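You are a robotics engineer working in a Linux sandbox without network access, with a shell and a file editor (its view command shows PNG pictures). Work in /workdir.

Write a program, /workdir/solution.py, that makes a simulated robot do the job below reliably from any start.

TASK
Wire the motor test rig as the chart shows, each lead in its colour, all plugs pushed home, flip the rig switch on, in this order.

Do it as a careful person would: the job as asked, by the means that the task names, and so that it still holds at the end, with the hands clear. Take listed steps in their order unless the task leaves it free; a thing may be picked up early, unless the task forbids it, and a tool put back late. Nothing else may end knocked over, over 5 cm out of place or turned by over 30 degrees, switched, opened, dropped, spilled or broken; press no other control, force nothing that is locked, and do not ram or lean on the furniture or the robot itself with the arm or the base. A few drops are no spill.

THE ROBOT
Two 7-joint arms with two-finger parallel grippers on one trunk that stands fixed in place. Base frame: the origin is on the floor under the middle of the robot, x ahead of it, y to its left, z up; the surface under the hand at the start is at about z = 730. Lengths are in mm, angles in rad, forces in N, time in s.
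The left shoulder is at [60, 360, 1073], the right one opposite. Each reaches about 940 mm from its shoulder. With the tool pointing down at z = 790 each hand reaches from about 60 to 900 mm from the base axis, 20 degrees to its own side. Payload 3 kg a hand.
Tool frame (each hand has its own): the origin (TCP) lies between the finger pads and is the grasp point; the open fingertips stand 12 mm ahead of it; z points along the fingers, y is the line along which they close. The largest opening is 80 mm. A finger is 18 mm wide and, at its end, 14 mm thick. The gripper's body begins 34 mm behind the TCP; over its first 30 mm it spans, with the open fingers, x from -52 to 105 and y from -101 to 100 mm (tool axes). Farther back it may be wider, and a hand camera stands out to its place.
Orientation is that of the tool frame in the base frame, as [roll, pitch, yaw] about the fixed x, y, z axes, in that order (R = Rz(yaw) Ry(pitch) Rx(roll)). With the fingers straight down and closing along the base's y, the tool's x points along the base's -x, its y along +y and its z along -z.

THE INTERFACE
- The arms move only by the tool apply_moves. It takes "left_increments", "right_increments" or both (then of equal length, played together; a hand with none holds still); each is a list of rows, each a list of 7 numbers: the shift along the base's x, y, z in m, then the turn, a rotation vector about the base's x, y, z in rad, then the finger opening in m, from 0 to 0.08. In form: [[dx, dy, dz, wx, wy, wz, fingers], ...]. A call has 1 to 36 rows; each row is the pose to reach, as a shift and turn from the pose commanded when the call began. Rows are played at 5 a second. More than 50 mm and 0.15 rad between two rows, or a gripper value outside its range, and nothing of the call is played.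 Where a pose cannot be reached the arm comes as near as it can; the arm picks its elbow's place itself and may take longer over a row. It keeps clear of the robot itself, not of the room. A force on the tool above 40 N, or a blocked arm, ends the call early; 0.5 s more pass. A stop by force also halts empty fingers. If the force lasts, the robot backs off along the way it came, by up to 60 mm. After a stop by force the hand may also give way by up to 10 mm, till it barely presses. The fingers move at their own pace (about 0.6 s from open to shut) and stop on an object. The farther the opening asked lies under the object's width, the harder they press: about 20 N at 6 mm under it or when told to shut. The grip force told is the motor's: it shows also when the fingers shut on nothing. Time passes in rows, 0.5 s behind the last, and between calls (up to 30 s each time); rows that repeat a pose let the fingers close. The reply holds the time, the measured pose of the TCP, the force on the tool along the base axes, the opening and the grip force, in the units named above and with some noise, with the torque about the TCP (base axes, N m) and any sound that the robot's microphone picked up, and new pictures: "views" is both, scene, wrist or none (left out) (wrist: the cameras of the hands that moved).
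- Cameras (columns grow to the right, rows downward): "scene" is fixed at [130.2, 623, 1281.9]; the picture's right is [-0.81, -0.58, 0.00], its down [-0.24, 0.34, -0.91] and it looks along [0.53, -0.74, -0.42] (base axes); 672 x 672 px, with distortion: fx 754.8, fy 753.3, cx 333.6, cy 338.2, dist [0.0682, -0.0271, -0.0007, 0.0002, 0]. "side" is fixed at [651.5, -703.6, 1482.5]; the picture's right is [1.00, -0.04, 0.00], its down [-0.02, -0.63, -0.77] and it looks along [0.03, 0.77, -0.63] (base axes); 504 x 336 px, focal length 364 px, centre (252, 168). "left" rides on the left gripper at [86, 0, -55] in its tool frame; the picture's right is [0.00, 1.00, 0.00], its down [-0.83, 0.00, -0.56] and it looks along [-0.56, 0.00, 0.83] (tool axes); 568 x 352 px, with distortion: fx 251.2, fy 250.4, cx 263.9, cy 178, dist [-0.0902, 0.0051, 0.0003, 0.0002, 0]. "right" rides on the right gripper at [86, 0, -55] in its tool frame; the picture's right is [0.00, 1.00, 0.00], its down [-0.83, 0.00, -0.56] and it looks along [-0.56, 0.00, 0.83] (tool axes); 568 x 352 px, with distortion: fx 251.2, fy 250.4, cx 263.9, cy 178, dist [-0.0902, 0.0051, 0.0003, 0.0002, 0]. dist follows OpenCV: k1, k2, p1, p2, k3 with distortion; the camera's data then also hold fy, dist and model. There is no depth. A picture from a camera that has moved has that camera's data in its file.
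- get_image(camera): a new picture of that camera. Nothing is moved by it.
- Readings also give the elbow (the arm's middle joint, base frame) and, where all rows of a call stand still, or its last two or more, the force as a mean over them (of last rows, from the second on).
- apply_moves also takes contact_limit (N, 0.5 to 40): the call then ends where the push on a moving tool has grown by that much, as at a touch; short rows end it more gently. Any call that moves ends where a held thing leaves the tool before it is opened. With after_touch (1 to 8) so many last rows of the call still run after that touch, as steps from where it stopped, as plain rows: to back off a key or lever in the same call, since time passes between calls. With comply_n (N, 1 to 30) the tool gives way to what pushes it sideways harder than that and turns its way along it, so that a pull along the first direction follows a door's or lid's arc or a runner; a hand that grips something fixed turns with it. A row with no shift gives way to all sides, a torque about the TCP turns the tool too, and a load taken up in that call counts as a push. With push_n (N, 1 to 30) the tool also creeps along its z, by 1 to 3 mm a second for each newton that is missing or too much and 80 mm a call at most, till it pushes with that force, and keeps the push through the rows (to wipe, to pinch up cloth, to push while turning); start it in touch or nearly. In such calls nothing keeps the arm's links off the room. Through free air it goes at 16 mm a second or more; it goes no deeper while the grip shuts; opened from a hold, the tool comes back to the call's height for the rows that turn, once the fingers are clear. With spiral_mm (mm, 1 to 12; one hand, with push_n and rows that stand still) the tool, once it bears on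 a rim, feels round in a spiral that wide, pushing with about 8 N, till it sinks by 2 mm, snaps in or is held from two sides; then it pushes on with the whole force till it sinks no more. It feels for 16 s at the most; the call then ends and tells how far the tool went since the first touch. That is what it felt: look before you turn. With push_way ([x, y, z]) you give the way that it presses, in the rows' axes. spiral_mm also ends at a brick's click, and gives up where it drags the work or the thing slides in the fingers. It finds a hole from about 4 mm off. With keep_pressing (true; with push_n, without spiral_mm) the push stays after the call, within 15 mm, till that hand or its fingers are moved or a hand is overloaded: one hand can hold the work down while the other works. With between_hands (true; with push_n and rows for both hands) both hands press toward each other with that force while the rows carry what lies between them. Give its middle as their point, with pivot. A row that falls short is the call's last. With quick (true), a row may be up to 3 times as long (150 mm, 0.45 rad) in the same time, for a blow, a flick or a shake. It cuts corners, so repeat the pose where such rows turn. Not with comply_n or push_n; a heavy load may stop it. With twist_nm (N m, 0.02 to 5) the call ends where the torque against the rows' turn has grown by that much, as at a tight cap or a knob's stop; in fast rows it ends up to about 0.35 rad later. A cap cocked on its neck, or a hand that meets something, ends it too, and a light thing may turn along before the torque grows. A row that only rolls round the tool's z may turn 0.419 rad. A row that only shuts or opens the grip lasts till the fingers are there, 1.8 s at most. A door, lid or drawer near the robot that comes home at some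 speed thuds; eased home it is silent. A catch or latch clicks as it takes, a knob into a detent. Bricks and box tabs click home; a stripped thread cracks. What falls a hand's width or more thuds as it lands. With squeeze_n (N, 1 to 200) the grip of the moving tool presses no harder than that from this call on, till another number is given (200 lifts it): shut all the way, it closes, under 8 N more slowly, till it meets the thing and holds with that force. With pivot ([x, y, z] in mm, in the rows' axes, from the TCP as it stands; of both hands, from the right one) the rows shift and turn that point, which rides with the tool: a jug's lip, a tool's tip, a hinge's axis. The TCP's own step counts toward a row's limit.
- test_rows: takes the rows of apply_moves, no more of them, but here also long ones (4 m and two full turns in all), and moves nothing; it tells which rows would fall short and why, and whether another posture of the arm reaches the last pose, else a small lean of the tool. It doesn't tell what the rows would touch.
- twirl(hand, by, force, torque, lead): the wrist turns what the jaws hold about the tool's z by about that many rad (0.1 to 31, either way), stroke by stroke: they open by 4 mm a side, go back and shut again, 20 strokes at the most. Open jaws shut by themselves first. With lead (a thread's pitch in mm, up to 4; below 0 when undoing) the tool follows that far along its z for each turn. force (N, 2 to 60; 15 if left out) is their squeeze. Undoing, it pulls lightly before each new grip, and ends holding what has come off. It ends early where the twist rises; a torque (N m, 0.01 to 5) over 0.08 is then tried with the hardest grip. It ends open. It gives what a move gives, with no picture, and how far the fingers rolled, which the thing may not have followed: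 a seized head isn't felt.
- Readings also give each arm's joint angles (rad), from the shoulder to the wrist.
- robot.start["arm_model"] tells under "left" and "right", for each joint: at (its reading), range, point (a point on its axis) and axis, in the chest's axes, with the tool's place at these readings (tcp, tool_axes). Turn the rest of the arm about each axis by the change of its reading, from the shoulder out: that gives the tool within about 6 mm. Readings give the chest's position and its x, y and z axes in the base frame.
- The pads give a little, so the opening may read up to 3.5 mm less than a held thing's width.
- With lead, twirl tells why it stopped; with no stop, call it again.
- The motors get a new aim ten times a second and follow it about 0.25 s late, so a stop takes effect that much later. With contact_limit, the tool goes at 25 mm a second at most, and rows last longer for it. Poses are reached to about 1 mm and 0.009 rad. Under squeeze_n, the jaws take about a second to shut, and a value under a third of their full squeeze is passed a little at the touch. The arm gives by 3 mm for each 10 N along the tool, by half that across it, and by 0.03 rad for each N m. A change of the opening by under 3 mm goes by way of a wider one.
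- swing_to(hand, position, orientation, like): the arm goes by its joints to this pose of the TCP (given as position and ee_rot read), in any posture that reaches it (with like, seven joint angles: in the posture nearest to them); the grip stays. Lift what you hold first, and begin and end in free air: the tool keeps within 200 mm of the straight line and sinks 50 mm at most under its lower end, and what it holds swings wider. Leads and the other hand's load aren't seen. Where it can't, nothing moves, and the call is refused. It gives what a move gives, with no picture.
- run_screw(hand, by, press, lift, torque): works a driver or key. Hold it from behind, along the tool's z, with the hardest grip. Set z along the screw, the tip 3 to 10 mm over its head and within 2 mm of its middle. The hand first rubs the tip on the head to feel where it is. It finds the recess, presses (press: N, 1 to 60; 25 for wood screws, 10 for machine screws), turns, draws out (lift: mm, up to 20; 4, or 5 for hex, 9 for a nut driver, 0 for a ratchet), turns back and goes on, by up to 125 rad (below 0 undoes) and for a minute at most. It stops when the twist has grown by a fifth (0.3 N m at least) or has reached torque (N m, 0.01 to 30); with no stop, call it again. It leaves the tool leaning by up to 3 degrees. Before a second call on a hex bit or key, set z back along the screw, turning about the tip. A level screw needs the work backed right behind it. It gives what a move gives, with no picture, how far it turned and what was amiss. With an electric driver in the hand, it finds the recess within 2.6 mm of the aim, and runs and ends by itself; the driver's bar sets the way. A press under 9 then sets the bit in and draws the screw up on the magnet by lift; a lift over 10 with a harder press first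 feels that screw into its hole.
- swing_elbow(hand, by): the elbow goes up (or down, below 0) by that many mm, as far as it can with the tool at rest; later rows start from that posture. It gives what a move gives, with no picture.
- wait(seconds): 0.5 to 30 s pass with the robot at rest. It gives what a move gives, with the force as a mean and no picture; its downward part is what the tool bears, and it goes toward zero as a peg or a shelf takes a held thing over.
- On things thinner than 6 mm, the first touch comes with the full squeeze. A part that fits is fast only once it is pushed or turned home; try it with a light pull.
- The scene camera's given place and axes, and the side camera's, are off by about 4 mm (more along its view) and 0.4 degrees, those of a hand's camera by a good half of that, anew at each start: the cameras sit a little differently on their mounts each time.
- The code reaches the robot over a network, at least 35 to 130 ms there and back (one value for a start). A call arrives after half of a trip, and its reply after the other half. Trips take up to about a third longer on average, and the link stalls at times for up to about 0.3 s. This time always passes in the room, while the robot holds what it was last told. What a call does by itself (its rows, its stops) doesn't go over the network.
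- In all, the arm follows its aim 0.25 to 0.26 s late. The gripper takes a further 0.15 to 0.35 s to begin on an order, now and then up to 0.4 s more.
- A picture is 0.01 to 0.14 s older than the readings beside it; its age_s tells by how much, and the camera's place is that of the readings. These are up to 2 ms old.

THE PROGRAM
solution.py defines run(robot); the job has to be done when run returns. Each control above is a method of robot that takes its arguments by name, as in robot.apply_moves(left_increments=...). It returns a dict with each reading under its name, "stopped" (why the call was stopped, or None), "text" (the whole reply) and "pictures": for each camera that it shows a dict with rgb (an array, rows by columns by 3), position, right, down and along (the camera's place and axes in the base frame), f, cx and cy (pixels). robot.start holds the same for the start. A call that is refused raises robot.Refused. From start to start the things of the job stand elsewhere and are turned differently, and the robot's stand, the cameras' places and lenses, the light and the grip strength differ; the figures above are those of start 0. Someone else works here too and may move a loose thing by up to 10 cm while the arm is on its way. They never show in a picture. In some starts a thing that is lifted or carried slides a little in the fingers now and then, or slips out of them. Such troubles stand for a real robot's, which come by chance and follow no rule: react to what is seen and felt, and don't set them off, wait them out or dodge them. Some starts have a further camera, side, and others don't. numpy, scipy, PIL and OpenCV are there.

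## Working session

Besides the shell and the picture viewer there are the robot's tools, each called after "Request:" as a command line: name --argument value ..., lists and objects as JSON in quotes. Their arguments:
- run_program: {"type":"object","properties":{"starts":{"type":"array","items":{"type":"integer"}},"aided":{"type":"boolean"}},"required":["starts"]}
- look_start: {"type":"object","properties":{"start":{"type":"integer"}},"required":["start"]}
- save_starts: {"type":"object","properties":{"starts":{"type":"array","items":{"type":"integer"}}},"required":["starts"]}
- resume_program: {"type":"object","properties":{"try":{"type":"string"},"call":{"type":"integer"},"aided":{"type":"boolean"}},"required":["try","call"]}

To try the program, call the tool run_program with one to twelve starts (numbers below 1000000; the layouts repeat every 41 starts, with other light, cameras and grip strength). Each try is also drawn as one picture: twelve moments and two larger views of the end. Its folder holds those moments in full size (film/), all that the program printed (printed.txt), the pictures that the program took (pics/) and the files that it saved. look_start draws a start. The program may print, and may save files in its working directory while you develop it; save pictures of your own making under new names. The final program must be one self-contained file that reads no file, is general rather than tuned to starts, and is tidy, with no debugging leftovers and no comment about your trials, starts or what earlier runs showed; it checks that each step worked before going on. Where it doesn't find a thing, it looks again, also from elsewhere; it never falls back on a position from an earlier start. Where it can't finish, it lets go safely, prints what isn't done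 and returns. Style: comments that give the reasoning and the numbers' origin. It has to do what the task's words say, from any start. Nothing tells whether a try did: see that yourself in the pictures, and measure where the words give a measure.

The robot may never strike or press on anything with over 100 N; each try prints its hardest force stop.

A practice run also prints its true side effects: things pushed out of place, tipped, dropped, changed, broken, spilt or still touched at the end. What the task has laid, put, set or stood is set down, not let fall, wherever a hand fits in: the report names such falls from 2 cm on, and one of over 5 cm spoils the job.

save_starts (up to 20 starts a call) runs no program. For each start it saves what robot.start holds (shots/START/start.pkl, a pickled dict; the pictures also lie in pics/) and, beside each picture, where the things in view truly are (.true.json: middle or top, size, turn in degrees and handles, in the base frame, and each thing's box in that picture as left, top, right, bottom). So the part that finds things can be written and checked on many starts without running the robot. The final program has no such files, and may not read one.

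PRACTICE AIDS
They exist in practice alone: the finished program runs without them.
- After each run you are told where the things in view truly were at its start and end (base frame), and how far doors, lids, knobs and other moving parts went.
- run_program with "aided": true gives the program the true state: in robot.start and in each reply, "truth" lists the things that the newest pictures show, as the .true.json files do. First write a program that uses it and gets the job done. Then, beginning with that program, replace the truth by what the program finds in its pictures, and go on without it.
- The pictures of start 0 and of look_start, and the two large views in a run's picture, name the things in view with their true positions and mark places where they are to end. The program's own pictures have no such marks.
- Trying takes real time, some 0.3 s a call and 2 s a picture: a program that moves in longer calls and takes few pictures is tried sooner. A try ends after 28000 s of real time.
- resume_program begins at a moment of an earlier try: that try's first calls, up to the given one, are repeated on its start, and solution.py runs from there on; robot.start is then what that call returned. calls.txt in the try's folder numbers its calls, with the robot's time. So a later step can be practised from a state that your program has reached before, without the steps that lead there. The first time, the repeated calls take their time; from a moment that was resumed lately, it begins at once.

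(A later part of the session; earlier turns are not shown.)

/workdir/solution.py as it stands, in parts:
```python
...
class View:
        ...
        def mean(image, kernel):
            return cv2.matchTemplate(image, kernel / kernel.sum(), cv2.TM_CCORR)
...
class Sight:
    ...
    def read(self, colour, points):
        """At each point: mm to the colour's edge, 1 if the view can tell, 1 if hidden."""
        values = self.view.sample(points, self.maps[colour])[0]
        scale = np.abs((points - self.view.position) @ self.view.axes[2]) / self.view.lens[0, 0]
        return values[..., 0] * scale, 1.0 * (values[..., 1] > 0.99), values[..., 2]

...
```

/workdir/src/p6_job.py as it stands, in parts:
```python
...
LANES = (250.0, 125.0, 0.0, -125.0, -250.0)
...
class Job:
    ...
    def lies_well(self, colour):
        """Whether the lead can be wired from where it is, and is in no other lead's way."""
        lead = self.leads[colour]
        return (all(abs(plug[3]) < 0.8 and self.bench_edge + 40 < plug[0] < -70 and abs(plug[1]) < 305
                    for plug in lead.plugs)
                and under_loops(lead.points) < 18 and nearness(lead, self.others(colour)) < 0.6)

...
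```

```bash
cd /workdir && cat src/p5_plan.py && cat src/dev_tail.py && cat build.py
```

```text
from p4_arms import *
#---
# --------------------------------------------------------------------------------------
# Where a hand fits
# --------------------------------------------------------------------------------------
PLUG_TILT = 0.17        # the least that keeps the hand's front off the motor is 0.12
GRIP_BEHIND = 13.0      # pads' middle behind the shoulder: 4 mm stay free for going home
CABLE_OPENING = 14.0    # 5 mm to spare on either side of a cable
LOOP_REACH = 158.0      # how far a wired lead hangs out in front of its sockets
TIP_ROOM = 0.7          # under the fingertips, when they take something off the bench


def underside(opening):
    """Points on the hand's lower faces, in tool axes: (fingertips, the rest)."""
    def patch(xs, ys, z):
        return grid(np.linspace(*xs), np.linspace(*ys), [z]).reshape(-1, 3)

    def pair(points):
        return np.r_[points, points * [1, -1, 1]]
    inner = opening / 2
    tips = pair(patch((-FINGER_HALF_WIDTH, FINGER_HALF_WIDTH, 5), (inner, inner + FINGER_THICKNESS, 4),
                      FINGER_TIP))
    return tips, np.r_[pair(patch((-9, 9, 3), (inner + 20, inner + 27, 2), -22.0)),       # knuckles
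                       patch((-21, 21, 5), (-101, 101, 21), -34.0),                       # body
                       patch((-52, -30, 3), (-30, 30, 7), -42.0),                         # box
                       patch((73, 105, 4), (-17, 17, 4), -47.0),                          # camera
                       patch((-46, 46, 5), (-46, 46, 5), -100.0)]                         # wrist


def placed(points, goal):
    return goal[:3] + points @ tool_axes(*goal[3:]).T


def hits_rig(goal, opening, seated, margin=5.0):
    """Whether the hand, coming down to the pose, would touch the rig or a plug in it."""
    x, y, z = placed(np.vstack(underside(opening)), goal).T
    blocks = RIG_BLOCKS + tuple((-45, 0, SOCKET_Y[k] - 6, SOCKET_Y[k] + 6, SOCKET_Z + 6) for k in seated)
    return any(((x > x0 - margin) & (x < x1 + margin) & (y > y0 - margin) & (y < y1 + margin)
                & (z < top + margin)).any() for x0, x1, y0, y1, top in blocks)


def crowding(scene, colour, goal, opening):
    """How much leads are in the way of a grasp: 0 none, from 1 on the fingers would meet one."""
    tips, rest = (placed(points, goal) for points in underside(opening))
    between = placed(grid([-9, -3, 3, 9], np.linspace(-0.4, 0.4, 5) * opening, [FINGER_TIP]).reshape(-1, 3), goal)

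    def above(points, heights):
        return (points[:, None] + np.outer(heights, [0, 0, 1])).reshape(-1, 3)
    way_down = np.r_[1.5, 5, 9, np.arange(14, 80, 6)]
    fingers, jaws = above(tips, way_down), above(between, way_down)
    body = above(rest[rest[:, 2] < 80], [0, 8, 16, 24])
    nearest, pressed = np.inf, 0
    for other in COLOURS:
        gaps = np.split(scene.gap(other, np.r_[fingers, jaws, body]), np.cumsum([len(fingers), len(jaws)]))
        nearest = min(nearest, gaps[0].min(), gaps[1].min() if other != colour else np.inf)
        pressed += (gaps[2] < 1).sum()
    return np.interp(nearest, [-2, 0.3, 1.5, 4, 9], [2, 1, 0.5, 0.15, 0]) + 0.6 * np.tanh(pressed / 10)


def tcp_height(tilt):
    """The TCP's height when the lowest corner of the fingertips just clears the bench."""
    return TIP_ROOM + FINGER_TIP * np.cos(tilt) + FINGER_HALF_WIDTH * np.sin(abs(tilt))


def plug_grasp(plug, yaw):
    """The pose and opening for taking a plug; shutting the jaws turns it to the hand's yaw."""
    askew = abs(wrap(yaw - plug[3]))
    opening = 2 * (PLUG_RADIUS / np.cos(askew) + FINGER_HALF_WIDTH * np.tan(askew) + 4)
    middle = on_plug(plug, GRIP_BEHIND)
    z = tcp_height(PLUG_TILT) + max(middle[2] - PLUG_RADIUS - 4, 0)
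    back = (z - middle[2]) * np.tan(PLUG_TILT) * heading(yaw)
    return pose([*(middle - back)[:2], z], yaw, PLUG_TILT), opening


def socket_pose(socket, gap=0.0):
    """Where the hand is when the plug that it took off the bench stands gap mm from home."""
    above = tcp_height(PLUG_TILT) - PLUG_RADIUS
    behind = gap + GRIP_BEHIND + above * np.tan(PLUG_TILT)
    return pose(SOCKETS[socket] + [-behind, 0, above], 0, PLUG_TILT)


def in_jaws(points, goal, opening):
    """Which points are over or under the fingers and the gap between them."""
    x, y, _ = ((points - goal[:3]) @ about_z(goal[3])).T
    return (np.abs(x) < FINGER_HALF_WIDTH + 3) & (np.abs(y) < opening / 2 + FINGER_THICKNESS + 2)


def cable_grasps(lead, index):
    """Poses for pinching the cable at a point of its curve, with the camera on either side."""
    piece = lead.curve[index - 2:index + 3]
    # The jaws shut across the upright plane that the piece lies in.
    way = np.linalg.svd(piece[:, :2] - piece[:, :2].mean(0))[2][0]
    way *= np.sign(way @ (piece[0] - piece[-1])[:2]) or 1
    middle = (piece.mean(0) + lead.curve[index]) / 2
    goal = pose([*middle[:2], tcp_height(0) + max(middle[2] - 8, 0)], np.arctan2(way[1], way[0]))
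    # Only this piece may get between the jaws: cable above the pads would hang on them later.
    rest = np.r_[lead.ends, lead.curve[:max(index - 6, 0)], lead.curve[index + 7:]]
    if (rest[in_jaws(rest, goal, CABLE_OPENING), 2] > goal[2] - FINGER_TIP - 4).any() or (
            lead.curve[in_jaws(lead.curve, goal, CABLE_OPENING), 2] > goal[2] + 4).any():
        return []
    return [goal, goal + [0, 0, 0, np.pi, 0]]


def laid_lead(colour, x, y):
    """A lead as it comes to lie in a U with its plugs at x, y; its legs settle 74 mm apart."""
    turn = np.linspace(0, np.pi, 60)
    curve = np.c_[x - 20 - (LEAD_SPAN - 20) * np.sin(turn), y + 37 * np.tanh(3 * np.cos(turn)),
                  np.full(60, CABLE_RADIUS)]
    return Lead(colour, [np.array([x, y + side, PLUG_RADIUS, 0, 0]) for side in (37, -37)], curve)


def nearness(lead, others):
    """0 if there is room round the lead, 1 or more if it crosses another or has one at its plugs."""
    if not others:
        return 0.0
    theirs = cKDTree(np.vstack([other.points for other in others])[:, :2])
    their_ends = cKDTree(np.vstack([other.ends for other in others] + [[1e4] * 3])[:, :2])
    # A finger needs 30 mm from the middle of one plug to the middle of the next.
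    at_plugs = min(theirs.query(lead.ends[:, :2])[0].min(), their_ends.query(lead.points[:, :2])[0].min())
    return ramp(at_plugs, 48, 24) ** 2 + ramp(theirs.query(lead.curve[:, :2])[0].min(), 14, 4)


def under_loops(points):
    """How far any of the points reaches into the strip that the wired leads will hang over."""
    return np.maximum(np.minimum(points[:, 0] + LOOP_REACH, 205 - np.abs(points[:, 1])), 0).max()


def laying_path(end, length):
    """From hanging to lying: once the pins touch, the hand backs away and keeps the legs taut."""
    return [shifted(end, length * ahead, 0, length * up)
            for ahead, up in ((1.08, 1.12), (0.71, 0.85), (0.33, 0.62), (0.08, 0.3), (0, 0))]
_run = run
def run(robot):
    import pickle, sys, traceback
    log = []
    class Proxy:
        start = robot.start
        Refused = robot.Refused
        def __getattr__(self, name):
            def call(**kw):
                r = getattr(robot, name)(**kw)
                f, names, arms = sys._getframe(1), [], None
                while f:
                    names.append(f.f_code.co_name)
                    if arms is None and isinstance(f.f_locals.get('self'), Arms): arms = f.f_locals['self']
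                    f = f.f_back
                e = dict(r); e['stack'] = names; e['call'] = name; e['kw'] = kw
                if arms: e['hand'] = arms.hand; e['frame'] = (arms.frame.origin.copy(), arms.frame.yaw); e['mounts'] = dict(arms.mounts)
                log.append(e)
                return r
            return call
    try:
        _run(Proxy())
    except Exception:
        traceback.print_exc(file=sys.stdout)
    finally:
        pickle.dump(log, open('log.pkl', 'wb'))
import sys,glob
parts=sorted(glob.glob('src/p[0-9]_*.py'))
out=[]
for p in parts:
    s=open(p).read()
    if '#---\n' in s: s=s.split('#---\n',1)[1]
    out.append(s.strip('\n'))
text='\n\n\n'.join(out)+'\n'
if sys.argv[1]=='final':
    text=''.join(l for l in text.splitlines(True) if not l.rstrip().endswith('#dev'))
else:
    for extra in sys.argv[2:]: text+='\n\n'+open(extra).read()
    text+='\n\n'+open('src/dev_tail.py').read()
open('solution.py','w').write(text)
print(len(text.split('\n')),'lines')
```

```bash
cd /workdir && cat src/p6_job.py
```

```text
from p5_plan import *
#---
# --------------------------------------------------------------------------------------
# The job
# --------------------------------------------------------------------------------------
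# The leads are first laid side by side, so that none is under another or ends up under a
# wired one.  Five lanes fit between the other things on the bench.
LANES = (250.0, 125.0, 0.0, -125.0, -250.0)
LANE_X = -190.0         # the barrels, with the pins just outside the reach of wired leads
CARRY_Z = 90.0          # a carried plug passes over the wired leads
PLUG_WIDTHS, CABLE_WIDTHS = (8.5, 12.0), (1.3, 4.6)     # the pads give by up to 3.5 mm


class Job:
    def __init__(self, robot):
        self.arms = Arms(robot)
        self.socket_views = []
        self.bench_edge = None
        self.wiring = {}                # colour: its two sockets
        self.seated = set()             # sockets with a plug in them
        self.leads = {}                 # colour: Lead
        self.taken_from = None          # where what the hand holds can be put back
        self.switched_on = False

    # ---- Looking ----------------------------------------------------------------------
    def locate_rig(self):
        """Find the rig, and learn from its sockets how each camera sits on its hand."""
        arms = self.arms
        for hand in SIDE:
            arms.hand = hand
            arms.park()
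        views = []
        for spot in ((330, 60, 290), (330, -60, 290), (300, -260, 330), (300, 260, 330),
                     (420, 0, 330), (220, 0, 360)):
            views.append(arms.look_from(camera_pose(spot, 0, 0.1)).place(Frame(), np.zeros(6)))
            frame = find_rig(views) if len(views) > 1 else None
            if frame:
                break
        else:
            raise Trouble("the rig's sockets aren't to be seen")
        arms.frame = frame
        for farther in (0, 40):
            for hand in sorted(SIDE, key=lambda h: h != arms.hand):
                for yaw, tilt, distance in ((-0.6, 0.15, 170), (0, 0.25, 200), (0.6, 0.15, 170),
                                            (0, -0.1, 160)):
                    # The sockets are to appear just below the fingers, as central as can be reached.
                    back = (distance + farther) * tool_axes(yaw, tilt) @ [-0.44, 0, 0.9]
                    goals = [camera_pose([0, y * SIDE[hand], SOCKET_Z] - back, yaw, tilt)
                             for y in (60, 100, 140, 180, 20, -20, -60, -100)]
                    goal = min(goals, key=lambda g: max(arms.strain([g], hand), 0.5))
                    self.socket_views.append(arms.look_from(goal, hand))
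            arms.frame, arms.mounts, agree = fit_rig(self.socket_views, arms.frame, arms.mounts,
                                                     BENCH_Z, 1.5)
            if min(agree.values()) >= 12:
                return
        raise Trouble("the rig's sockets can't be measured")

    def read_chart(self):
        for x, y, z, tilt in ((-170, 0, 200, 0.45), (-150, 70, 210, 0.5), (-150, -70, 210, 0.5),
                              (-220, 0, 230, 0.55)):
            # The fingers hide a part of the chart, so the camera is turned on the spot.
            goals = [camera_pose((x, y, z), yaw, tilt) for yaw in (-0.25, 0.25)]
            hand = self.arms.easier_hand(goals)
            self.wiring = read_chart([self.arms.look_from(goal, hand) for goal in goals])
            if self.wiring:
                return
        raise Trouble("the chart can't be read")

    def look_down(self, spots, height=235.0):
        """Views straight down from over the spots; at this height a pixel is under 1 mm."""
        goals = [camera_pose((x, y, height), 0, -0.35) for x, y in spots]
        if self.arms.hand == "right":
            goals.reverse()
        return [self.arms.look_from(goal) for goal in goals]

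    def look_over_bench(self, shift=0.0):
        """A zigzag of views, so that every point is seen from three places not in line."""
        return self.look_down([(-120 - 120 * (n % 2) + shift, y)
                               for n, y in enumerate(np.linspace(285, -285, 7) + shift / 2)])

    def free_sockets(self, colour):
        return [socket for socket in self.wiring[colour] if socket not in self.seated]

    def note(self, scene, colour):
        """Find the lead in the scene and remember it; None if it isn't there."""
        socket = next((s for s in self.wiring[colour] if s in self.seated), None)
        lead = scene.lead(colour, self.bench_edge, socket)
        if lead:
            self.leads[colour] = lead
        print("  note", colour, lead and (np.round(lead.doubt, 2), [p[:4].round(1).tolist() for p in lead.plugs]))  #dev
        return lead

    def survey(self, views=None):
        """Find all leads that aren't wired yet; look again from other places if one is missing."""
        views = views or self.look_over_bench()
        for shift in (45.0, -40.0, None):
            scene = Scene(map(Sight, views))
            missing = [c for c in COLOURS if self.free_sockets(c) and not self.note(scene, c)]
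            if not missing or shift is None:
                return scene, missing
            views = self.look_over_bench(shift) + self.look_down([(-40, 310), (-60, 260)])

    def find(self, colour, whole):
        """A fresh look at a lead, or just at its loose plugs: (lead, scene)."""
        if colour in self.leads:
            last = self.leads[colour]
            x, y, _ = last.points.mean(0) - [25, 0, 0] if whole else last.ends.mean(0) - [30, 0, 0]
            x, y = min(x, -70), np.clip(y, -290, 290)
            scene = Scene(map(Sight, self.look_down([(x + 10, y + 75), (x - 70, y), (x + 10, y - 75)])))
            if self.note(scene, colour):
                return self.leads[colour], scene
        scene, missing = self.survey()
        return None if colour in missing else self.leads[colour], scene

    def measure_bench(self):
        """Find the bench's edge, feel its height where it is bare, and find the leads on it."""
        arms = self.arms
        views = self.look_over_bench()
        self.bench_edge = find_bench_edge(views)
        scene = Scene(map(Sight, views))
        spots = grid(np.arange(self.bench_edge + 30, -100, 10), np.arange(-200, 200, 10), [2.0])
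        spots = spots.reshape(-1, 3)
        room = np.min([scene.gap(colour, spots) for colour in COLOURS], axis=0)
        for _ in range(3):
            spot = spots[room.argmax()]
            room[np.linalg.norm(spots - spot, axis=1) < 40] = 0
            goal = pose(spot + [0, 0, FINGER_TIP + 3])
            arms.use(arms.easier_hand([goal]))
            if (arms.travel(at_height(goal, CARRY_Z), opening=0) and arms.move(goal, contact_limit=5)
                    and not arms.move(shifted(goal, z=-12), step=1, contact_limit=3)):
                z = arms.reading("position")[2] - FINGER_TIP
                print("bench", z, arms.frame.origin)  #dev
                # Fingers that stopped on a cable would be 4 mm too high.
                if z < arms.frame.origin[2] + 3:
                    arms.frame, arms.mounts, _ = fit_rig(self.socket_views, arms.frame, arms.mounts, z, 0.1)
                    self.survey([view.place(arms.frame, arms.mounts[view.hand]) for view in views])
                    return
        raise Trouble("the bench can't be felt")

    # ---- Taking and letting go --------------------------------------------------------
    def holds(self, widths):
        return widths[0] < self.arms.reading("grip_width") < widths[1]

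    def take(self, goal, opening, widths):
        """Come down by feel and shut the jaws; True if they hold a thing of the right width."""
        arms = self.arms
        near = shifted(goal, z=12)
        if arms.move(near, opening=opening, contact_limit=6):
            arms.trim(near)
            arms.move(goal, step=3, contact_limit=4, settle=1)
            if not arms.reply["stopped"] and arms.pose()[2] > goal[2] + 0.5:
                arms.move(goal, step=1, contact_limit=4, settle=1)
        print("  take", (arms.pose() - arms.unwound(goal)).round(1), end=" ")  #dev
        # A finger that stands on a cable is 3 mm short of its place.
        if arms.miss(goal) < 4 and arms.pose()[2] < goal[2] + 2.2:
            arms.hold(3, opening=0, squeeze_n=200)
            print(arms.reading("grip_width"))  #dev
            if self.holds(widths):
                self.taken_from = arms.pose()
                return True
            self.let_go()
        print("FAILED")  #dev
        arms.rise()
        return False

    def let_go(self):
        """Open just enough: wider, the fingers could wedge on something beside them."""
        self.arms.hold(3, opening=self.arms.reading("grip_width") + 8)
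        self.taken_from = None

    def put_back(self):
        """Set down what the hand holds, where it was taken from."""
        arms = self.arms
        if self.taken_from is not None and arms.reading("grip_width") > CABLE_WIDTHS[0]:
            if arms.pose()[0] > -50 and arms.pose()[2] > 40:
                arms.move(shifted(arms.pose(), x=-30), contact_limit=15)        # off the sockets
            height = max(arms.pose()[2], CARRY_Z)
            if np.linalg.norm((arms.pose() - self.taken_from)[:2]) > 10:
                arms.move(at_height(arms.pose(), height), at_height(self.taken_from, height),
                          contact_limit=10)
            arms.move(shifted(self.taken_from, z=2), contact_limit=5)
        self.let_go()
        arms.rise()

    # ---- Moving a lead by its cable ---------------------------------------------------
    def others(self, colour, leaving_out=()):
        return [lead for other, lead in self.leads.items()
                if other != colour and other not in leaving_out and self.free_sockets(other)]

    def cable_holds(self, lead, scene, costs):
        """(cost, index, pose) for the places where the cable can be pinched, of {index: cost}."""
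        holds = []
        for index, cost in costs.items():
            cost += 0.3 * max(scene.cable_misfit(lead.colour, lead.curve[index, None])[0] - 1, 0)
            holds += [(cost + crowding(scene, lead.colour, goal, CABLE_OPENING), index, goal)
                      for goal in cable_grasps(lead, index)
                      if not hits_rig(goal, CABLE_OPENING, self.seated)]
        return sorted(holds, key=lambda hold: hold[0])[:10]

    def plan_whole(self, lead, scene, lane, unmoved):
        """Ways to lift a loose lead by its bend and lay it in a free place near the lane."""
        arms, count = self.arms, len(lead.curve)
        places = []
        for x in LANE_X + np.array([0, 15, 30, 55, 80, 105]):
            for y in np.arange(LANES[-1] - 5, LANES[0] + 6, 15):
                laid = laid_lead(lead.colour, x, y)
                places.append((0.002 * (x - LANE_X) + 0.012 * min(abs(y - lane), 20 + 0.4 * abs(y - lane))
                               + 0.03 * under_loops(laid.ends)
                               + nearness(laid, self.others(lead.colour, unmoved))
                               + 0.1 * nearness(laid, self.others(lead.colour)), x, y))
        # The bend is in the middle of the cable; held elsewhere, the lead comes to lie askew.
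        middle = (count - 1) / 2
        holds = self.cable_holds(lead, scene, {n: 0.07 * abs(n - middle) for n in range(4, count - 4)
                                               if abs(n - middle) < 8 or n % 2})
        for (place_cost, x, y), hand, yaw in product(sorted(places)[:40], SIDE, (np.pi / 2, -np.pi / 2)):
            for hold_cost, index, grasp in holds:
                longer = 5 * abs(index - middle)
                end = pose([x - LEAD_SPAN, y, tcp_height(0) + 2], yaw)
                path = laying_path(end, LEAD_SPAN + 30 + longer)
                # Leaning the hand draws its wrist in, where the arm would be stretched.
                lean = min((0.0, 0.3, -0.3), key=lambda tilt: max(
                    arms.strain([path[0] + [0, 0, 0, 0, tilt]], hand), 0.6))
                path = [p + [0, 0, 0, 0, lean * part] for p, part in zip(path, (1, 0.8, 0.5, 0.2, 0))]
                turn = abs(arms.unwound(grasp, hand)[3] - arms.unwound(end, hand)[3])
                lifted = at_height(grasp, path[0][2] + 25)
                yield (place_cost + hold_cost + 0.04 * turn + arms.effort([grasp, path[0], end], hand),
                       hand, index, grasp, [lifted, shifted(path[0], z=25)], path,
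                       laid_lead(lead.colour, x, y))

    def plan_half(self, lead, scene):
        """Ways to bring the loose end of a half-wired lead out into the open, pointing sideways."""
        arms = self.arms
        socket = next(s for s in self.wiring[lead.colour] if s in self.seated)
        holds = self.cable_holds(lead, scene, {n: 0.04 * abs(n - 6) for n in range(3, 26)})
        for side, aside, x in product((1, -1), (110, 150, 190), (-175, -205)):
            plug = np.array([x, SOCKET_Y[socket] + side * aside, PLUG_RADIUS, side * np.pi / 2, 0])
            laid = Lead(lead.colour, [plug], on_plug(plug, PLUG_LENGTH + np.arange(0.0, 60, 5)[:, None]))
            place_cost = nearness(laid, self.others(lead.colour)) + ramp(abs(plug[1]), 270, 300) * 3
            for (hold_cost, index, grasp), hand in product(holds, SIDE):
                spot = on_plug(plug, PLUG_LENGTH + 5 * index)
                if np.linalg.norm(spot - lead.curve[-1]) > CABLE_LENGTH - 5 * index - 25:
                    continue
                backwards = heading(grasp[3]) @ (lead.curve[index - 2] - lead.curve[index + 2]) < 0
                end = pose([*spot[:2], tcp_height(0) + 3], plug[3] + np.pi * backwards)
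                turn = abs(arms.unwound(grasp, hand)[3] - arms.unwound(end, hand)[3])
                high = CARRY_Z + 2 * index
                path = [shifted(end, 0, side * 2 * index, high - end[2]), shifted(end, z=50), end]
                yield (place_cost + hold_cost + 0.15 * turn + arms.effort([grasp, end], hand),
                       hand, index, grasp, [at_height(grasp, high)], path, laid)

    def move_lead(self, colour, lane, unmoved=()):
        """Pinch a lead's cable and lay the lead where its plugs can be taken."""
        arms = self.arms
        lead, scene = self.find(colour, whole=True)
        if not lead:
            return False
        plans = (self.plan_whole(lead, scene, lane, unmoved) if len(lead.plugs) == 2
                 else self.plan_half(lead, scene))
        plan = min(plans, key=lambda p: p[0], default=None)
        if not plan:
            return False
        cost, hand, index, grasp, lift, path, laid = plan
        print(arms.reply["t"], "move", colour, hand, round(cost, 2), index, grasp.round(1), path[-1].round(1))  #dev
        # Someone may have moved it meanwhile.
        closer = Scene([Sight(arms.look_from(at_height(grasp, grasp[2] + CARRY_Z), hand, CABLE_OPENING))])
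        if closer.cable_misfit(colour, lead.curve[index - 1:index + 2]).mean() > 3.5:
            print("  not there")  #dev
            return False
        if not self.take(grasp, CABLE_OPENING, CABLE_WIDTHS):
            return False
        # Slowly, so that whatever lies on the lead slides off it while it is still low.
        if not (arms.move(lift[0], contact_limit=8) and self.holds(CABLE_WIDTHS)
                and arms.move(*lift[1:], path[0], step=22, settle=2) and self.holds(CABLE_WIDTHS)):
            print("  LOST", arms.reply["stopped"], arms.reading("grip_width"))  #dev
            self.put_back()
            return False
        # A hard pinch flattens the bend and spreads the legs.
        arms.move(*path[1:-1], step=15, squeeze_n=3)
        arms.move(path[-1], contact_limit=8)
        self.let_go()
        arms.hold(2, opening=18, squeeze_n=200)
        arms.rise()
        self.leads[colour] = laid
        return True

    def lies_well(self, colour):
        """Whether the lead can be wired from where it is, and is in no other lead's way."""
        lead = self.leads[colour]
        return (all(abs(plug[3]) < 0.8 and self.bench_edge + 40 < plug[0] < -70 and abs(plug[1]) < 305
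                    for plug in lead.plugs)
                and under_loops(lead.points) < 18 and nearness(lead, self.others(colour)) < 0.6)

    def lay_out(self):
        """Lay the leads side by side in the order in which they lie, the top ones first."""
        order = sorted(self.leads, key=lambda colour: -self.leads[colour].points[:, 1].mean())
        lanes = dict(zip(order, LANES))
        for tolerance in (20, 60, 1000):
            todo = [c for c in order if not self.lies_well(c)
                    or abs(self.leads[c].ends[:, 1].mean() - lanes[c]) > tolerance]
            if not todo:
                return

            def hindrance(colour):
                waiting = [self.leads[c] for c in todo if c != colour]
                return (len(self.leads[colour].beneath & set(todo)) - 0.001 * abs(lanes[colour])
                        + 0.6 * nearness(laid_lead(colour, LANE_X, lanes[colour]), waiting))
            while todo:
                colour = min(todo, key=hindrance)
                todo.remove(colour)
                if not self.move_lead(colour, lanes[colour], todo):
                    self.move_lead(colour, lanes[colour], todo)
            self.survey()

    # ---- Plugging in ------------------------------------------------------------------
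    def plan_plug(self, lead, scene):
        """(cost, hand, plug, askew, socket) for the ways to take a plug of the lead to a socket."""
        sockets = self.free_sockets(lead.colour)
        for number, plug in enumerate(lead.plugs):
            curve = lead.curve[::-1] if number else lead.curve
            # Whatever passes over the plug's end of the lead would twist it in the fingers.
            end = np.r_[on_plug(plug, np.arange(-10.0, 30, 3)[:, None]), curve[:8]]
            crossing = cKDTree(end[:, :2]).query(curve[16:, :2])[0] < 5
            caught = bool(scene.lying_over(lead.colour, end)) or (curve[16:][crossing, 2] > 9).any()
            for askew in (0, 0.15, -0.15, 0.3, -0.3, 0.45, -0.45):
                grasp, opening = plug_grasp(plug, plug[3] + askew)
                if hits_rig(grasp, opening, self.seated) or plug[2] > 45:
                    continue
                cost = (crowding(scene, lead.colour, grasp, opening) + 0.6 * abs(askew) + 0.6 * caught
                        + 2 * max(abs(plug[4]) - 0.2, 0))
                for socket, hand in product(sockets, SIDE):
                    yield (cost + self.arms.effort([grasp, socket_pose(socket)], hand),
                           self.order_cost(lead, number, socket, sockets), hand, plug, askew, socket)

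    @staticmethod
    def order_cost(lead, number, socket, sockets):
        """The other plug swings round on the spot if the first is taken well away from it."""
        if len(lead.plugs) == 1:
            return 0.0
        other = lead.plugs[1 - number]
        side = np.sign(lead.plugs[number][1] - other[1])
        crossed = side * (SOCKET_Y[socket] - SOCKET_Y[sockets].mean()) < 0
        return 0.3 * crossed + ramp(side * (SOCKET_Y[socket] - other[1]), 125, -60)

    def push_home(self, socket):
        """Push the held plug into the socket in front of it.  The spring takes about 9 N."""
        arms = self.arms
        arms.hold(10, push_n=16, push_way=arms.frame.axes[:, 0].tolist(), spiral_mm=4)
        print("  push", arms.reply.get("heard"), (arms.pose() - socket_pose(socket)).round(1), arms.reading("grip_width"))  #dev
        return "snap" in str(arms.reply.get("heard"))

    def leave_socket(self):
        self.let_go()
        self.arms.move(shifted(self.arms.pose(), -4, 0, 35), contact_limit=8)

    def plug_in(self, colour, daring):
        """Wire one end of a lead.  None if no plug of it costs less than daring to take."""
        arms = self.arms
        lead, scene = self.find(colour, whole=False)
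        plans = [plan for plan in self.plan_plug(lead, scene) if plan[0] < daring] if lead else []
        if not plans:
            print("  no plan", colour, sorted(round(p[0], 2) for p in self.plan_plug(lead, scene))[:2] if lead else None)  #dev
            return None
        cost, order, hand, plug, askew, socket = min(plans, key=lambda plan: plan[0] + plan[1])
        print(arms.reply["t"], "wire", colour, socket, hand, round(cost, 2), round(order, 2), askew)  #dev
        grasp, opening = plug_grasp(plug, plug[3] + askew)
        closer = Sight(arms.look_from(shifted(grasp, z=CARRY_Z), hand, opening))
        seen, _ = Scene(scene.sights + [closer] * 2).fit_plug(colour, plug)
        # Someone may have moved it meanwhile.
        if Scene([closer] * 3).plug_misfit(colour, seen[None])[0] > 0.5:
            print("  not there", Scene([closer] * 3).plug_misfit(colour, seen[None]))  #dev
            return False
        if not self.take(*plug_grasp(seen, seen[3] + askew), PLUG_WIDTHS):
            return False
        # The plug keeps the place in the hand that it had on the bench.
        offset = (arms.pose()[:3] - on_plug(seen, GRIP_BEHIND)) @ about_z(arms.pose()[3]) * [1, 0, 1]
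        front = pose(SOCKETS[socket] + offset - [GRIP_BEHIND + PIN_LENGTH + 6, 0, 0], 0, PLUG_TILT)
        if not (arms.move(at_height(arms.pose(), CARRY_Z), contact_limit=8)
                and self.holds(PLUG_WIDTHS)
                and arms.move(at_height(shifted(front, x=-15), CARRY_Z), step=15)
                and self.holds(PLUG_WIDTHS) and arms.move(front, contact_limit=6)):
            print("  LOST", arms.reply["stopped"], arms.reading("grip_width"))  #dev
            self.put_back()
            return False
        arms.trim(front)
        arms.hold(1, views="wrist")  #dev
        if not (self.holds(PLUG_WIDTHS) and self.push_home(socket)):
            self.put_back()
            return False
        self.leave_socket()
        self.seated.add(socket)
        rest = [other for other in lead.plugs if other is not plug]
        self.leads[colour] = Lead(colour, rest, lead.curve)
        return True

    def wire(self):
        """Wire lead by lead, first those whose way to their sockets passes over no others."""
        setbacks = dict.fromkeys(COLOURS, 0)

        def turn(colour):
            lead, sockets = self.leads.get(colour), self.free_sockets(colour)
            way = abs(lead.ends[:, 1].mean() - SOCKET_Y[sockets].mean()) if lead else 1e3
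            return setbacks[colour] // 4, len(sockets), way
        while True:
            waiting = [c for c in COLOURS if self.free_sockets(c) and setbacks[c] < 9]
            if not waiting:
                return
            colour = min(waiting, key=turn)
            done = self.plug_in(colour, daring=1.0 + 0.2 * setbacks[colour])
            if not done:
                setbacks[colour] += 1
                # Twice the same mishap is no chance: the lead has to lie differently.
                if done is None or setbacks[colour] % 2 == 0:
                    self.move_lead(colour, SOCKET_Y[list(self.wiring[colour])].mean())

    def plug_gaps(self):
        """{socket: mm that its plug stands out, None if it has none}, seen from straight above."""
        goals = [camera_pose((-30, y, 225), np.pi, -0.3) for y in (150, 50, -50, -150)]
        scene = Scene(Sight(self.arms.look_from(goal))
                      for goal in (goals[::-1] if self.arms.hand == "right" else goals))
        return {socket: scene.plug_gap(colour, socket)
                for colour, sockets in self.wiring.items() for socket in sockets}

    def check_plugs(self):
        """True if all ten plugs are home.  Those that stand out are pushed again."""
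        arms = self.arms
        gaps = self.plug_gaps()
        print("gaps", gaps)  #dev
        self.seated = {socket for socket, gap in gaps.items() if gap is not None}
        loose = [socket for socket in self.seated if gaps[socket] > 1.8]
        for socket in loose:
            goal = socket_pose(socket, gaps[socket])
            arms.use(arms.easier_hand([goal]))
            if arms.travel(shifted(goal, z=45), opening=20) and self.take(goal, 20, PLUG_WIDTHS):
                self.push_home(socket)
                self.leave_socket()
        return len(self.seated) == len(SOCKETS) and not loose

    # ---- The switch -------------------------------------------------------------------
    def find_knob(self):
        for x, z in ((-95, 205), (-120, 230), (-70, 230)):
            y = knob_y(self.arms.look_from(camera_pose((x, KNOB[1] - KNOB_TRAVEL / 2, z), 0, 0.2)))
            print("knob", y)  #dev
            if y is not None:
                return y
        raise Trouble("the switch isn't to be seen")

    def switch_on(self):
        """Slide the knob with the shut fingers' side.  It moves at 3 N; at 6 N it is at its stop."""
        arms = self.arms
        y = self.find_knob()
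        for push in (6, 9, 12):
            # The fingers are 14 mm thick and the knob reaches 7 mm from its middle.
            beside = pose([KNOB[0], y + 28, KNOB[2] + 10], 0, 0.3)
            arms.use(arms.easier_hand([beside]))
            if arms.travel(shifted(beside, z=40), opening=0) and arms.move(beside, contact_limit=5):
                arms.trim(beside)
                arms.move(shifted(beside, y=-14 - KNOB_TRAVEL), step=1.2, contact_limit=push)
                print("  switch", arms.pose().round(1), arms.reading("force"), arms.reply.get("heard"))  #dev
                arms.move(shifted(arms.pose(), y=5, z=20), contact_limit=10)
            y = self.find_knob()
            if y < KNOB[1] - 0.8 * KNOB_TRAVEL:
                self.switched_on = True
                return
        raise Trouble("the switch doesn't stay on")

    # ---- All of it --------------------------------------------------------------------
    def do(self):
        self.locate_rig()
        self.read_chart()
        self.measure_bench()
        self.lay_out()
        for _ in range(3):
            self.wire()
            if self.check_plugs():
                self.switch_on()
                return
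            self.leads.clear()
        raise Trouble("not all plugs could be pushed home")

    def clear_hands(self):
        if self.taken_from is not None:
            self.put_back()
        self.arms.park()

    def report(self):
        if self.switched_on:
            return "Done: all five leads are wired as the chart shows, and the rig is on."
        empty = [name for socket, name in enumerate(SOCKET_NAMES) if socket not in self.seated]
        return ("Not done: " + (f"no plug is home in {', '.join(empty)}; " if empty else "")
                + "the rig isn't switched on.")


def run(robot):
    job = Job(robot)
    for step in (job.do, job.clear_hands):
        try:
            step()
        except (Trouble, robot.Refused) as trouble:
            print("Stopped:", trouble)
    print(job.report())
```

```bash
cd /workdir && cat tmp/lg.py tmp/calls.py tmp/t_plan.py; ls runs
```

```text
import sys,pickle,time; sys.path.insert(0,'src')
from p1_base import *
np.set_printoptions(precision=1,suppress=True,linewidth=220)
def load(run): return pickle.load(open(run+'/log.pkl','rb'))
def mkview(r):
    h=r['hand']; return View(r,h).place(Frame(*r['frame']),r['mounts'][h])
def pics(L,*names): return [r for r in L if r.get('pictures') and r.get('hand') in r['pictures'] and (not names or any(n in r['stack'] for n in names))]
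def show(ims,cols,sc=1,out='tmp/a.png'):
    ims=[cv2.resize(np.ascontiguousarray(i).clip(0,255).astype(np.uint8),None,fx=sc,fy=sc,interpolation=cv2.INTER_CUBIC if sc>1 else cv2.INTER_AREA) for i in ims]
    while len(ims)%cols: ims.append(ims[0]*0)
    cv2.imwrite(out,np.vstack([np.hstack(ims[i:i+cols]) for i in range(0,len(ims),cols)]))
def bgr(r,label=True,im=None):
    im=(r['pictures'][r['hand']]['rgb'][:,:,::-1] if im is None else im)[::-1,::-1].copy()
    if label: cv2.putText(im,f"{r['t']} {r['hand'][0]} "+'<'.join([s for s in r['stack'] if s not in('play','move','travel','hold','look_from','run','call','<listcomp>')][:2]),(5,15),0,.55,(0,255,255),1)
    return im
if __name__=='__main__':
    L=load(sys.argv[1]); names=[n for n in sys.argv[2].split(',') if n]
    R=pics(L,*names)
    if len(sys.argv)>5:
        a=sys.argv[5]
        if a.startswith('t'): lo,hi=map(float,a[1:].split(',')); R=[r for r in R if lo<=r['t']<=hi]
        else: R=R[eval('slice('+a+')')]
    show([bgr(r) for r in R],int(sys.argv[3]),float(sys.argv[4]))
COL={'red':(0,0,255),'black':(255,255,255),'green':(0,255,0),'yellow':(0,255,255),'blue':(255,200,0)}
def ortho(views,z=3):
    P=grid(np.arange(70,-340,-1.),np.arange(360,-340,-1.),[z])[:,:,0]
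    best=np.full(P.shape[:2],1e9); im=np.zeros(P.shape[:2]+(3,),np.float32)
    for v in views:
        rgb,cl=v.sample(P,v.rgb,v.clear); d=np.linalg.norm(P-v.position,axis=-1)+1e6*(cl<.99)
        im[d<best]=rgb[d<best]; best=np.minimum(best,d)
    return np.ascontiguousarray(im[:,:,::-1]).astype(np.uint8)
def px(p): return (int(round(360-p[1])),int(round(70-p[0])))
def true_plugs(r,c):
    f=Frame(*r['frame']); return [np.r_[f.from_base(x['centre']),np.radians(x['yaw']-90),np.radians(90-x['tilt'])] for x in r['truth'] if x['name']==c+' test plug']
import sys; sys.path.insert(0,'tmp')
from lg import *
L=load(sys.argv[1]); lo,hi=(map(float,sys.argv[2].split(',')) if len(sys.argv)>2 else (0,1e9))
for i,r in enumerate(L):
    if 't' not in r or not lo<=r['t']<=hi: continue
    h=r['hand']; f=Frame(*r['frame']); A=Rotation.from_euler('xyz',r[h+'_ee_rot']).as_matrix()
    st='<'.join([s for s in r['stack'] if s not in('play','run','call','<listcomp>','<module>')][:3])
    rows=r['kw'].get(h+'_increments',[])
    print(i+1,r['t'],h[0],st,len(rows),f.from_base(r[h+'_position']),'%.2f %.2f'%(np.arctan2(-A[0,1],A[1,1]),np.arcsin(-A[2,0])),'g',r[h+'_grip_width'],'F',np.array(r[h+'_force']),
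          (np.round(r[h+'_joint angles'],1) if len(sys.argv)>3 else ''),(r['stopped'] or '')[:70],r.get('heard',''),[l[:150] for l in r['text'].split('\n') if 'short' in l][:1] or '')
import sys; sys.path.insert(0,'tmp')
from lg import *
from p6_job import *
W={'red': (0, 2), 'black': (1, 3), 'yellow': (4, 7), 'blue': (5, 9), 'green': (6, 8)}
class R: pass
def mkjob(r):
    rb=R(); rb.start=r; j=Job(rb); j.arms.frame=Frame(*r['frame']); j.arms.mounts=r['mounts']; j.arms.hand=r['hand']; j.wiring=W; j.bench_edge=-300; return j
if __name__=='__main__':
    L=load('runs/009_start2'); sc=Scene(Sight(mkview(r)) for r in pics(L)[-3:])
    print([(c,k,sc.plug_gap(c,k),round(sc.last,2)) for c in W for k in W[c]])
    for run in sys.argv[1:]:
        Rs=pics(load(run),'survey')[:7]; j=mkjob(Rs[-1]); t=time.time()
        sc=Scene(Sight(mkview(r)) for r in Rs)
        for c in COLOURS: j.leads[c]=sc.lead(c,-300)
        print(run,round(time.time()-t,1),{c:j.leads[c].beneath for c in COLOURS})
        order = sorted(j.leads, key=lambda colour: -j.leads[colour].points[:, 1].mean())
        for c,lane in zip(order,LANES):
            t=time.time(); p=min(j.plan_whole(j.leads[c],sc,lane,COLOURS),key=lambda p:p[0],default=None)
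            print('  ',c,np.round(j.leads[c].doubt,2).tolist(),p and (round(float(p[0]),2),p[1],p[2],p[3],p[5][0],p[5][-1]),round(time.time()-t,1))
003_start10
004_start10
005_start1
005_start10
005_start2
006_start1
006_start2
006_start20
007_start13
007_start20
007_start3
007_start31
007_start33
007_start38
008_start2
008_start38
009_start2
010_start25
```

```bash
cd /workdir && python - <<'E'
import re
s=open('src/p6_job.py').read()
s=s.replace('''        order = sorted(self.leads, key=lambda colour: -self.leads[colour].points[:, 1].mean())
        lanes = dict(zip(order, LANES))
        for tolerance in (20, 60, 1000):
            todo = [c for c in order if not self.lies_well(c)
''','''        lanes = {}
        for tolerance in (20, 60, 1000):
            if len(lanes) != len(self.leads):
                order = sorted(self.leads, key=lambda c: -self.leads[c].points[:, 1].mean())
                lanes = dict(zip(order, LANES))
            todo = [c for c in lanes if not self.lies_well(c)
''')
open('src/p6_job.py','w').write(s)
E
python build.py dev && python -c "import ast;ast.parse(open('solution.py').read())"
```

```text
1465 lines
```

Request:
run_program --starts '[25,2]' --aided true

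```text
start 25: the program ran to its end; ended at 3395 s after 1250 calls; force stops 4, the hardest at 56 N; side effects: none; picture: runs/011_start25/film.png
truly, at the start (base frame, mm): red test lead middle [589.0, 127.0, 733.0]; red test plug middle [687.0, 138.0, 736.0], turned 83.0 degrees; red test plug middle [681.0, 92.0, 736.0], turned 83.0 degrees; black test lead middle [532.0, -7.0, 733.0]; black test plug middle [622.0, 32.0, 736.0], turned 102.0 degrees; black test plug middle [631.0, -12.0, 736.0], turned 99.0 degrees; green test lead middle [546.0, -73.0, 733.0]; green test plug middle [644.0, -63.0, 736.0], turned 85.0 degrees; green test plug middle [639.0, -108.0, 736.0], turned 82.0 degrees; yellow test lead middle [584.0, -184.0, 733.0]; yellow test plug middle [673.0, -143.0, 736.0], turned 101.0 degrees; yellow test plug middle [682.0, -188.0, 736.0], turned 101.0 degrees; blue test lead middle [569.0, -257.0, 733.0]; blue test plug middle [665.0, -238.0, 736.0], turned 87.0 degrees; blue test plug middle [663.0, -284.0, 736.0], turned 87.0 degrees; rig switch middle [770.0, 107.0, 813.0], slid to 0.0 (shut 0.0, open 10.0)
truly, at the end (base frame, mm): red test lead middle [623.0, 69.0, 760.0]; red test plug middle [712.0, 120.0, 783.0], turned 90.0 degrees; red test plug middle [712.0, 21.0, 783.0], turned 90.0 degrees; black test lead middle [622.0, 34.0, 760.0]; black test plug middle [712.0, 84.0, 783.0], turned 90.0 degrees; black test plug middle [712.0, -15.0, 783.0], turned 90.0 degrees; green test lead middle [683.0, -221.0, 787.0]; green test plug middle [712.0, -127.0, 783.0], turned 90.0 degrees; green test plug middle [712.0, -222.0, 783.0], turned 90.0 degrees; yellow test lead middle [626.0, -121.0, 760.0];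 yellow test plug middle [712.0, -55.0, 783.0], turned 90.0 degrees; yellow test plug middle [712.0, -186.0, 783.0], turned 90.0 degrees; blue test lead middle [603.0, -8.0, 759.0]; blue test plug middle [712.0, -91.0, 783.0], turned 90.0 degrees; blue test plug middle [545.0, 80.0, 736.0], turned 108.0 degrees; rig switch middle [770.0, 107.0, 813.0], slid to 0.0 (shut 0.0, open 10.0)
truly, parts that move: rig switch slides from 0 (shut) to 10 (open) mm: 0 at the start, 0 to 0 on the way, 0 at the end
t 0.29 0.0 0
  take [-0.2  0.3 -0.1 -0.   0. ] 10.1
  push None [-5.4  0.1 -1.3 -0.  -0. ] 10.1
  note blue (array([0.1 , 0.15, 1.4 ]), [[-215.7, -69.2, 5.8, 0.5]])
2538.4 move blue right 0.42 8 [-233.3 -108.4   12.7    2.5    0. ] [-175.    28.5   15.7    1.6    0. ]
  take [-0.6 -1.1 -0.3  0.  -0. ] 2.6
  note blue (array([0.37, 0.15, 2.34]), [[-159.1, 103.5, 6.5, -0.6]])
  no plan blue [np.float64(1.79), np.float64(1.96)]
  note blue (array([0.16, 0.15, 1.15]), [[-159.8, 104.4, 8.0, -0.4]])
2602.3 move blue right 0.34 10 [-204.9   92.4   12.7    1.5    0. ] [-175.    18.5   15.7    1.6    0. ]
  take [-0.5  0.4 -0.4 -0.  -0. ] 2.2
  note blue None
  note blue None
  note blue None
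  note blue None
  no plan blue None
  note blue None
  note blue None
  note blue None
  note blue None
  note blue None
  note blue None
  note blue None
  note blue None
  no plan blue None
  note blue None
  note blue None
  note blue None
  note blue None
  note blue None
  note blue None
  note blue None
  note blue None
  no plan blue None
  note blue None
  note blue None
  note blue (array([0.13, 0.15, 1.13]), [[-178.0, 121.0, 5.5, -2.2]])
3098.1 move blue left 0.95 21 [-156.1   84.    48.6    4.5    0. ] [-175.    43.5   15.7    4.7    0. ]
  take [-0.2  0.  -0.4  0.   0. ] 2.2
  note blue (array([0.16, 0.15, 1.64]), [[-207.5, 67.6, 5.5, -1.7]])
  no plan blue [np.float64(2.59), np.float64(2.79)]
  note blue (array([0.19, 0.15, 1.35]), [[-207.6, 67.6, 6.3, -1.7]])
3154.6 move blue right 0.55 9 [-196.7   95.6   40.2    1.7    0. ] [-175.    23.5   15.7    1.6    0. ]
  take [ 0.5 -0.3 -0.7  0.   0. ] 2.5
  note blue (array([0.19, 0.15, 1.31]), [[-215.6, 46.9, 5.5, -0.9]])
3198.4 wire blue 9 right 2.16 0.0 0
  take [-0.4  0.3 10.3 -0.   0. ] FAILED
  note blue (array([0.12, 0.15, 1.53]), [[-238.0, 28.5, 5.9, -1.2]])
3224.8 move blue right 0.7 19 [-202.9   27.9   40.7    1.9    0. ] [-175.   -26.5   15.7    1.6    0. ]
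  take [ 0.1  0.1 -0.6 -0.   0. ] 1.7
  note blue None
  note blue (array([0.1 , 0.15, 1.11]), [[-171.6, 151.9, 5.5, -2.6]])
3308.4 wire blue 9 right 0.85 0.0 -0.45
  take [ 0.7  0.9 -0.7 -0.   0. ] 10.4
  push None [-7.9  0.1  0.2 -0.  -0. ] 10.3
gaps {0: np.float64(-0.75), 2: np.float64(-0.75), 1: np.float64(0.25), 3: np.float64(-0.75), 4: np.float64(-0.75), 7: np.float64(-1.25), 5: np.float64(0.25), 9: None, 6: np.float64(-0.75), 8: np.float64(-0.5)}
Stopped: not all plugs could be pushed home
Not done: no plug is home in W; the rig isn't switched on.

start 2: the program ran to its end; ended at 1148 s after 432 calls; force stops 1, the hardest at 40 N; side effects: none; picture: runs/011_start2/film.png
truly, at the start (base frame, mm): red test lead middle [400.0, 193.0, 734.0]; red test plug middle [494.0, 224.0, 736.0], turned 98.0 degrees; red test plug middle [497.0, 183.0, 736.0], turned 94.0 degrees; black test lead middle [342.0, 116.0, 733.0]; black test plug middle [437.0, 141.0, 736.0], turned 93.0 degrees; black test plug middle [438.0, 93.0, 736.0], turned 90.0 degrees; green test lead middle [428.0, 146.0, 733.0]; green test plug middle [525.0, 126.0, 736.0], turned 66.0 degrees; green test plug middle [505.0, 85.0, 736.0], turned 65.0 degrees; yellow test lead middle [355.0, -54.0, 733.0]; yellow test plug middle [452.0, -39.0, 736.0], turned 86.0 degrees; yellow test plug middle [448.0, -85.0, 736.0], turned 86.0 degrees; blue test lead middle [395.0, -170.0, 733.0]; blue test plug middle [483.0, -129.0, 736.0], turned 102.0 degrees; blue test plug middle [493.0, -174.0, 736.0], turned 102.0 degrees; rig switch middle [620.0, 207.0, 813.0], slid to 0.0 (shut 0.0, open 10.0)
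truly, at the end (base frame, mm): red test lead middle [471.0, 173.0, 765.0]; red test plug middle [562.0, 220.0, 783.0], turned 90.0 degrees; red test plug middle [562.0, 121.0, 783.0], turned 90.0 degrees; black test lead middle [472.0, 134.0, 763.0]; black test plug middle [562.0, 184.0, 783.0], turned 90.0 degrees; black test plug middle [562.0, 85.0, 783.0], turned 90.0 degrees; green test lead middle [470.0, -75.0, 769.0]; green test plug middle [562.0, -27.0, 783.0], turned 90.0 degrees; green test plug middle [563.0, -122.0, 783.0], turned 90.0 degrees; yellow test lead middle [474.0, -21.0, 764.0]; yellow test plug middle [562.0, 45.0, 783.0], turned 90.0 degrees; yellow test plug middle [563.0, -86.0, 783.0], turned 90.0 degrees; blue test lead middle [478.0, -74.0, 767.0]; blue test plug middle [562.0, 9.0, 783.0], turned 90.0 degrees; blue test plug middle [563.0, -158.0, 783.0], turned 90.0 degrees; rig switch middle [620.0, 197.0, 813.0], slid to 10.0 (shut 0.0, open 10.0)
truly, parts that move: rig switch slides from 0 (shut) to 10 (open) mm: 0 at the start, 0 to 10 on the way, 10 at the end
p [-0.2 -0.1 -0.5 -0.  -0. ] 10.6
  note black (array([0.14, 0.15, 1.05]), [[-158.3, -32.5, 5.5, -1.5]])
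  no plan black [np.float64(1.87), np.float64(1.97)]
  note black (array([0.19, 0.15, 0.98]), [[-157.8, -32.5, 5.5, -1.5]])
717.2 move black left 0.37 7 [-162.8   21.5   12.7   -1.4    0. ] [-205.    17.5   15.7   -1.6    0. ]
  take [ 0.4 -0.3 -0.1  0.  -0. ] 2.7
  note black (array([0.11, 0.15, 1.41]), [[-201.9, -32.9, 5.5, -1.8]])
754.6 wire black 3 left 0.28 0.0 -0.15
  take [ 0.7 -0.   0.2  0.   0. ] 10.5
  push snap [-0.5  0.   0.8 -0.  -0. ] 10.5
  note red (array([0.11, 0.11, 0.9 ]), [[-179.5, 300.2, 5.5, 0.1], [-169.5, 232.5, 5.5, 0.1]])
794.7 wire red 2 right 0.33 0.0 -0.15
  take [ 1.1  0.2 -0.4  0.   0. ] 10.6
  push snap [ 2.1  0.2 -1.9 -0.  -0. ] 10.5
  note red (array([0.13, 0.15, 1.25]), [[-168.1, 289.1, 5.8, 1.6]])
841.2 wire red 0 right 0.45 0.0 0.15
  take [ 0.9 -0.6 -0.1 -0.  -0. ] 10.2
  push snap [ 1.3  0.   0.2  0.  -0. ] 10.1
  note blue (array([0.09, 0.1 , 0.88]), [[-183.8, -282.2, 5.5, 0.0], [-204.4, -207.1, 5.5, 0.1]])
887.9 wire blue 5 left 0.27 0.0 0
  take [-0.5  0.2 -0.7 -0.   0. ] 10.6
  push snap [ 0.2  0.3 -1.  -0.  -0. ] 10.6
  note blue (array([0.12, 0.15, 1.13]), [[-167.0, -216.0, 6.8, -1.6]])
936.3 wire blue 9 left 0.91 0.0 0.15
  take [ 1.8  0.3 -0.5  0.  -0. ] 10.7
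  push snap [ 0.5 -0.2 -0.7  0.  -0. ] 10.7
  note green (array([0.1 , 0.11, 0.93]), [[-193.6, 75.6, 5.5, -0.1], [-183.2, 142.0, 5.8, -0.0]])
981.7 wire green 8 left 0.21 0.0 0
  take [-0.2 -0.1 -0.6  0.   0. ] 10.0
  push snap [-0.4  0.  -0.5 -0.  -0. ] 10.0
  note green (array([0.11, 0.15, 1.11]), [[-165.0, 50.2, 7.2, 1.7]])
  no plan green [np.float64(1.42), np.float64(1.8)]
  note green (array([0.09, 0.15, 0.99]), [[-165.2, 50.4, 6.2, 1.6]])
1026.3 move green left 0.19 6 [-161.6    1.2   12.7    4.7    0. ] [-205.   -12.5   15.7    4.7    0. ]
  take [-0.  -0.6 -0.5 -0.   0. ] 2.6
  note green (array([0.09, 0.15, 1.2 ]), [[-203.8, 33.2, 6.0, 1.9]])
1063.7 wire green 6 right 0.36 0.0 -0.15
  take [ 1.1 -0.7 -0.  -0.  -0. ] 10.8
  push snap [-0.9  0.1 -0.3 -0.  -0. ] 10.8
gaps {0: np.float64(-0.75), 2: np.float64(-0.75), 1: np.float64(0.5), 3: np.float64(0.25), 4: np.float64(-0.75), 7: np.float64(-0.75), 5: np.float64(0.0), 9: np.float64(1.0), 6: np.float64(-0.5), 8: np.float64(-0.25)}
knob 175.8
  switch [ 50.9 185.1  93.1   0.    0.3] [1.1, 1.8, -1.4] None
knob 166.25384615384615
Done: all five leads are wired as the chart shows, and the rig is on.
```

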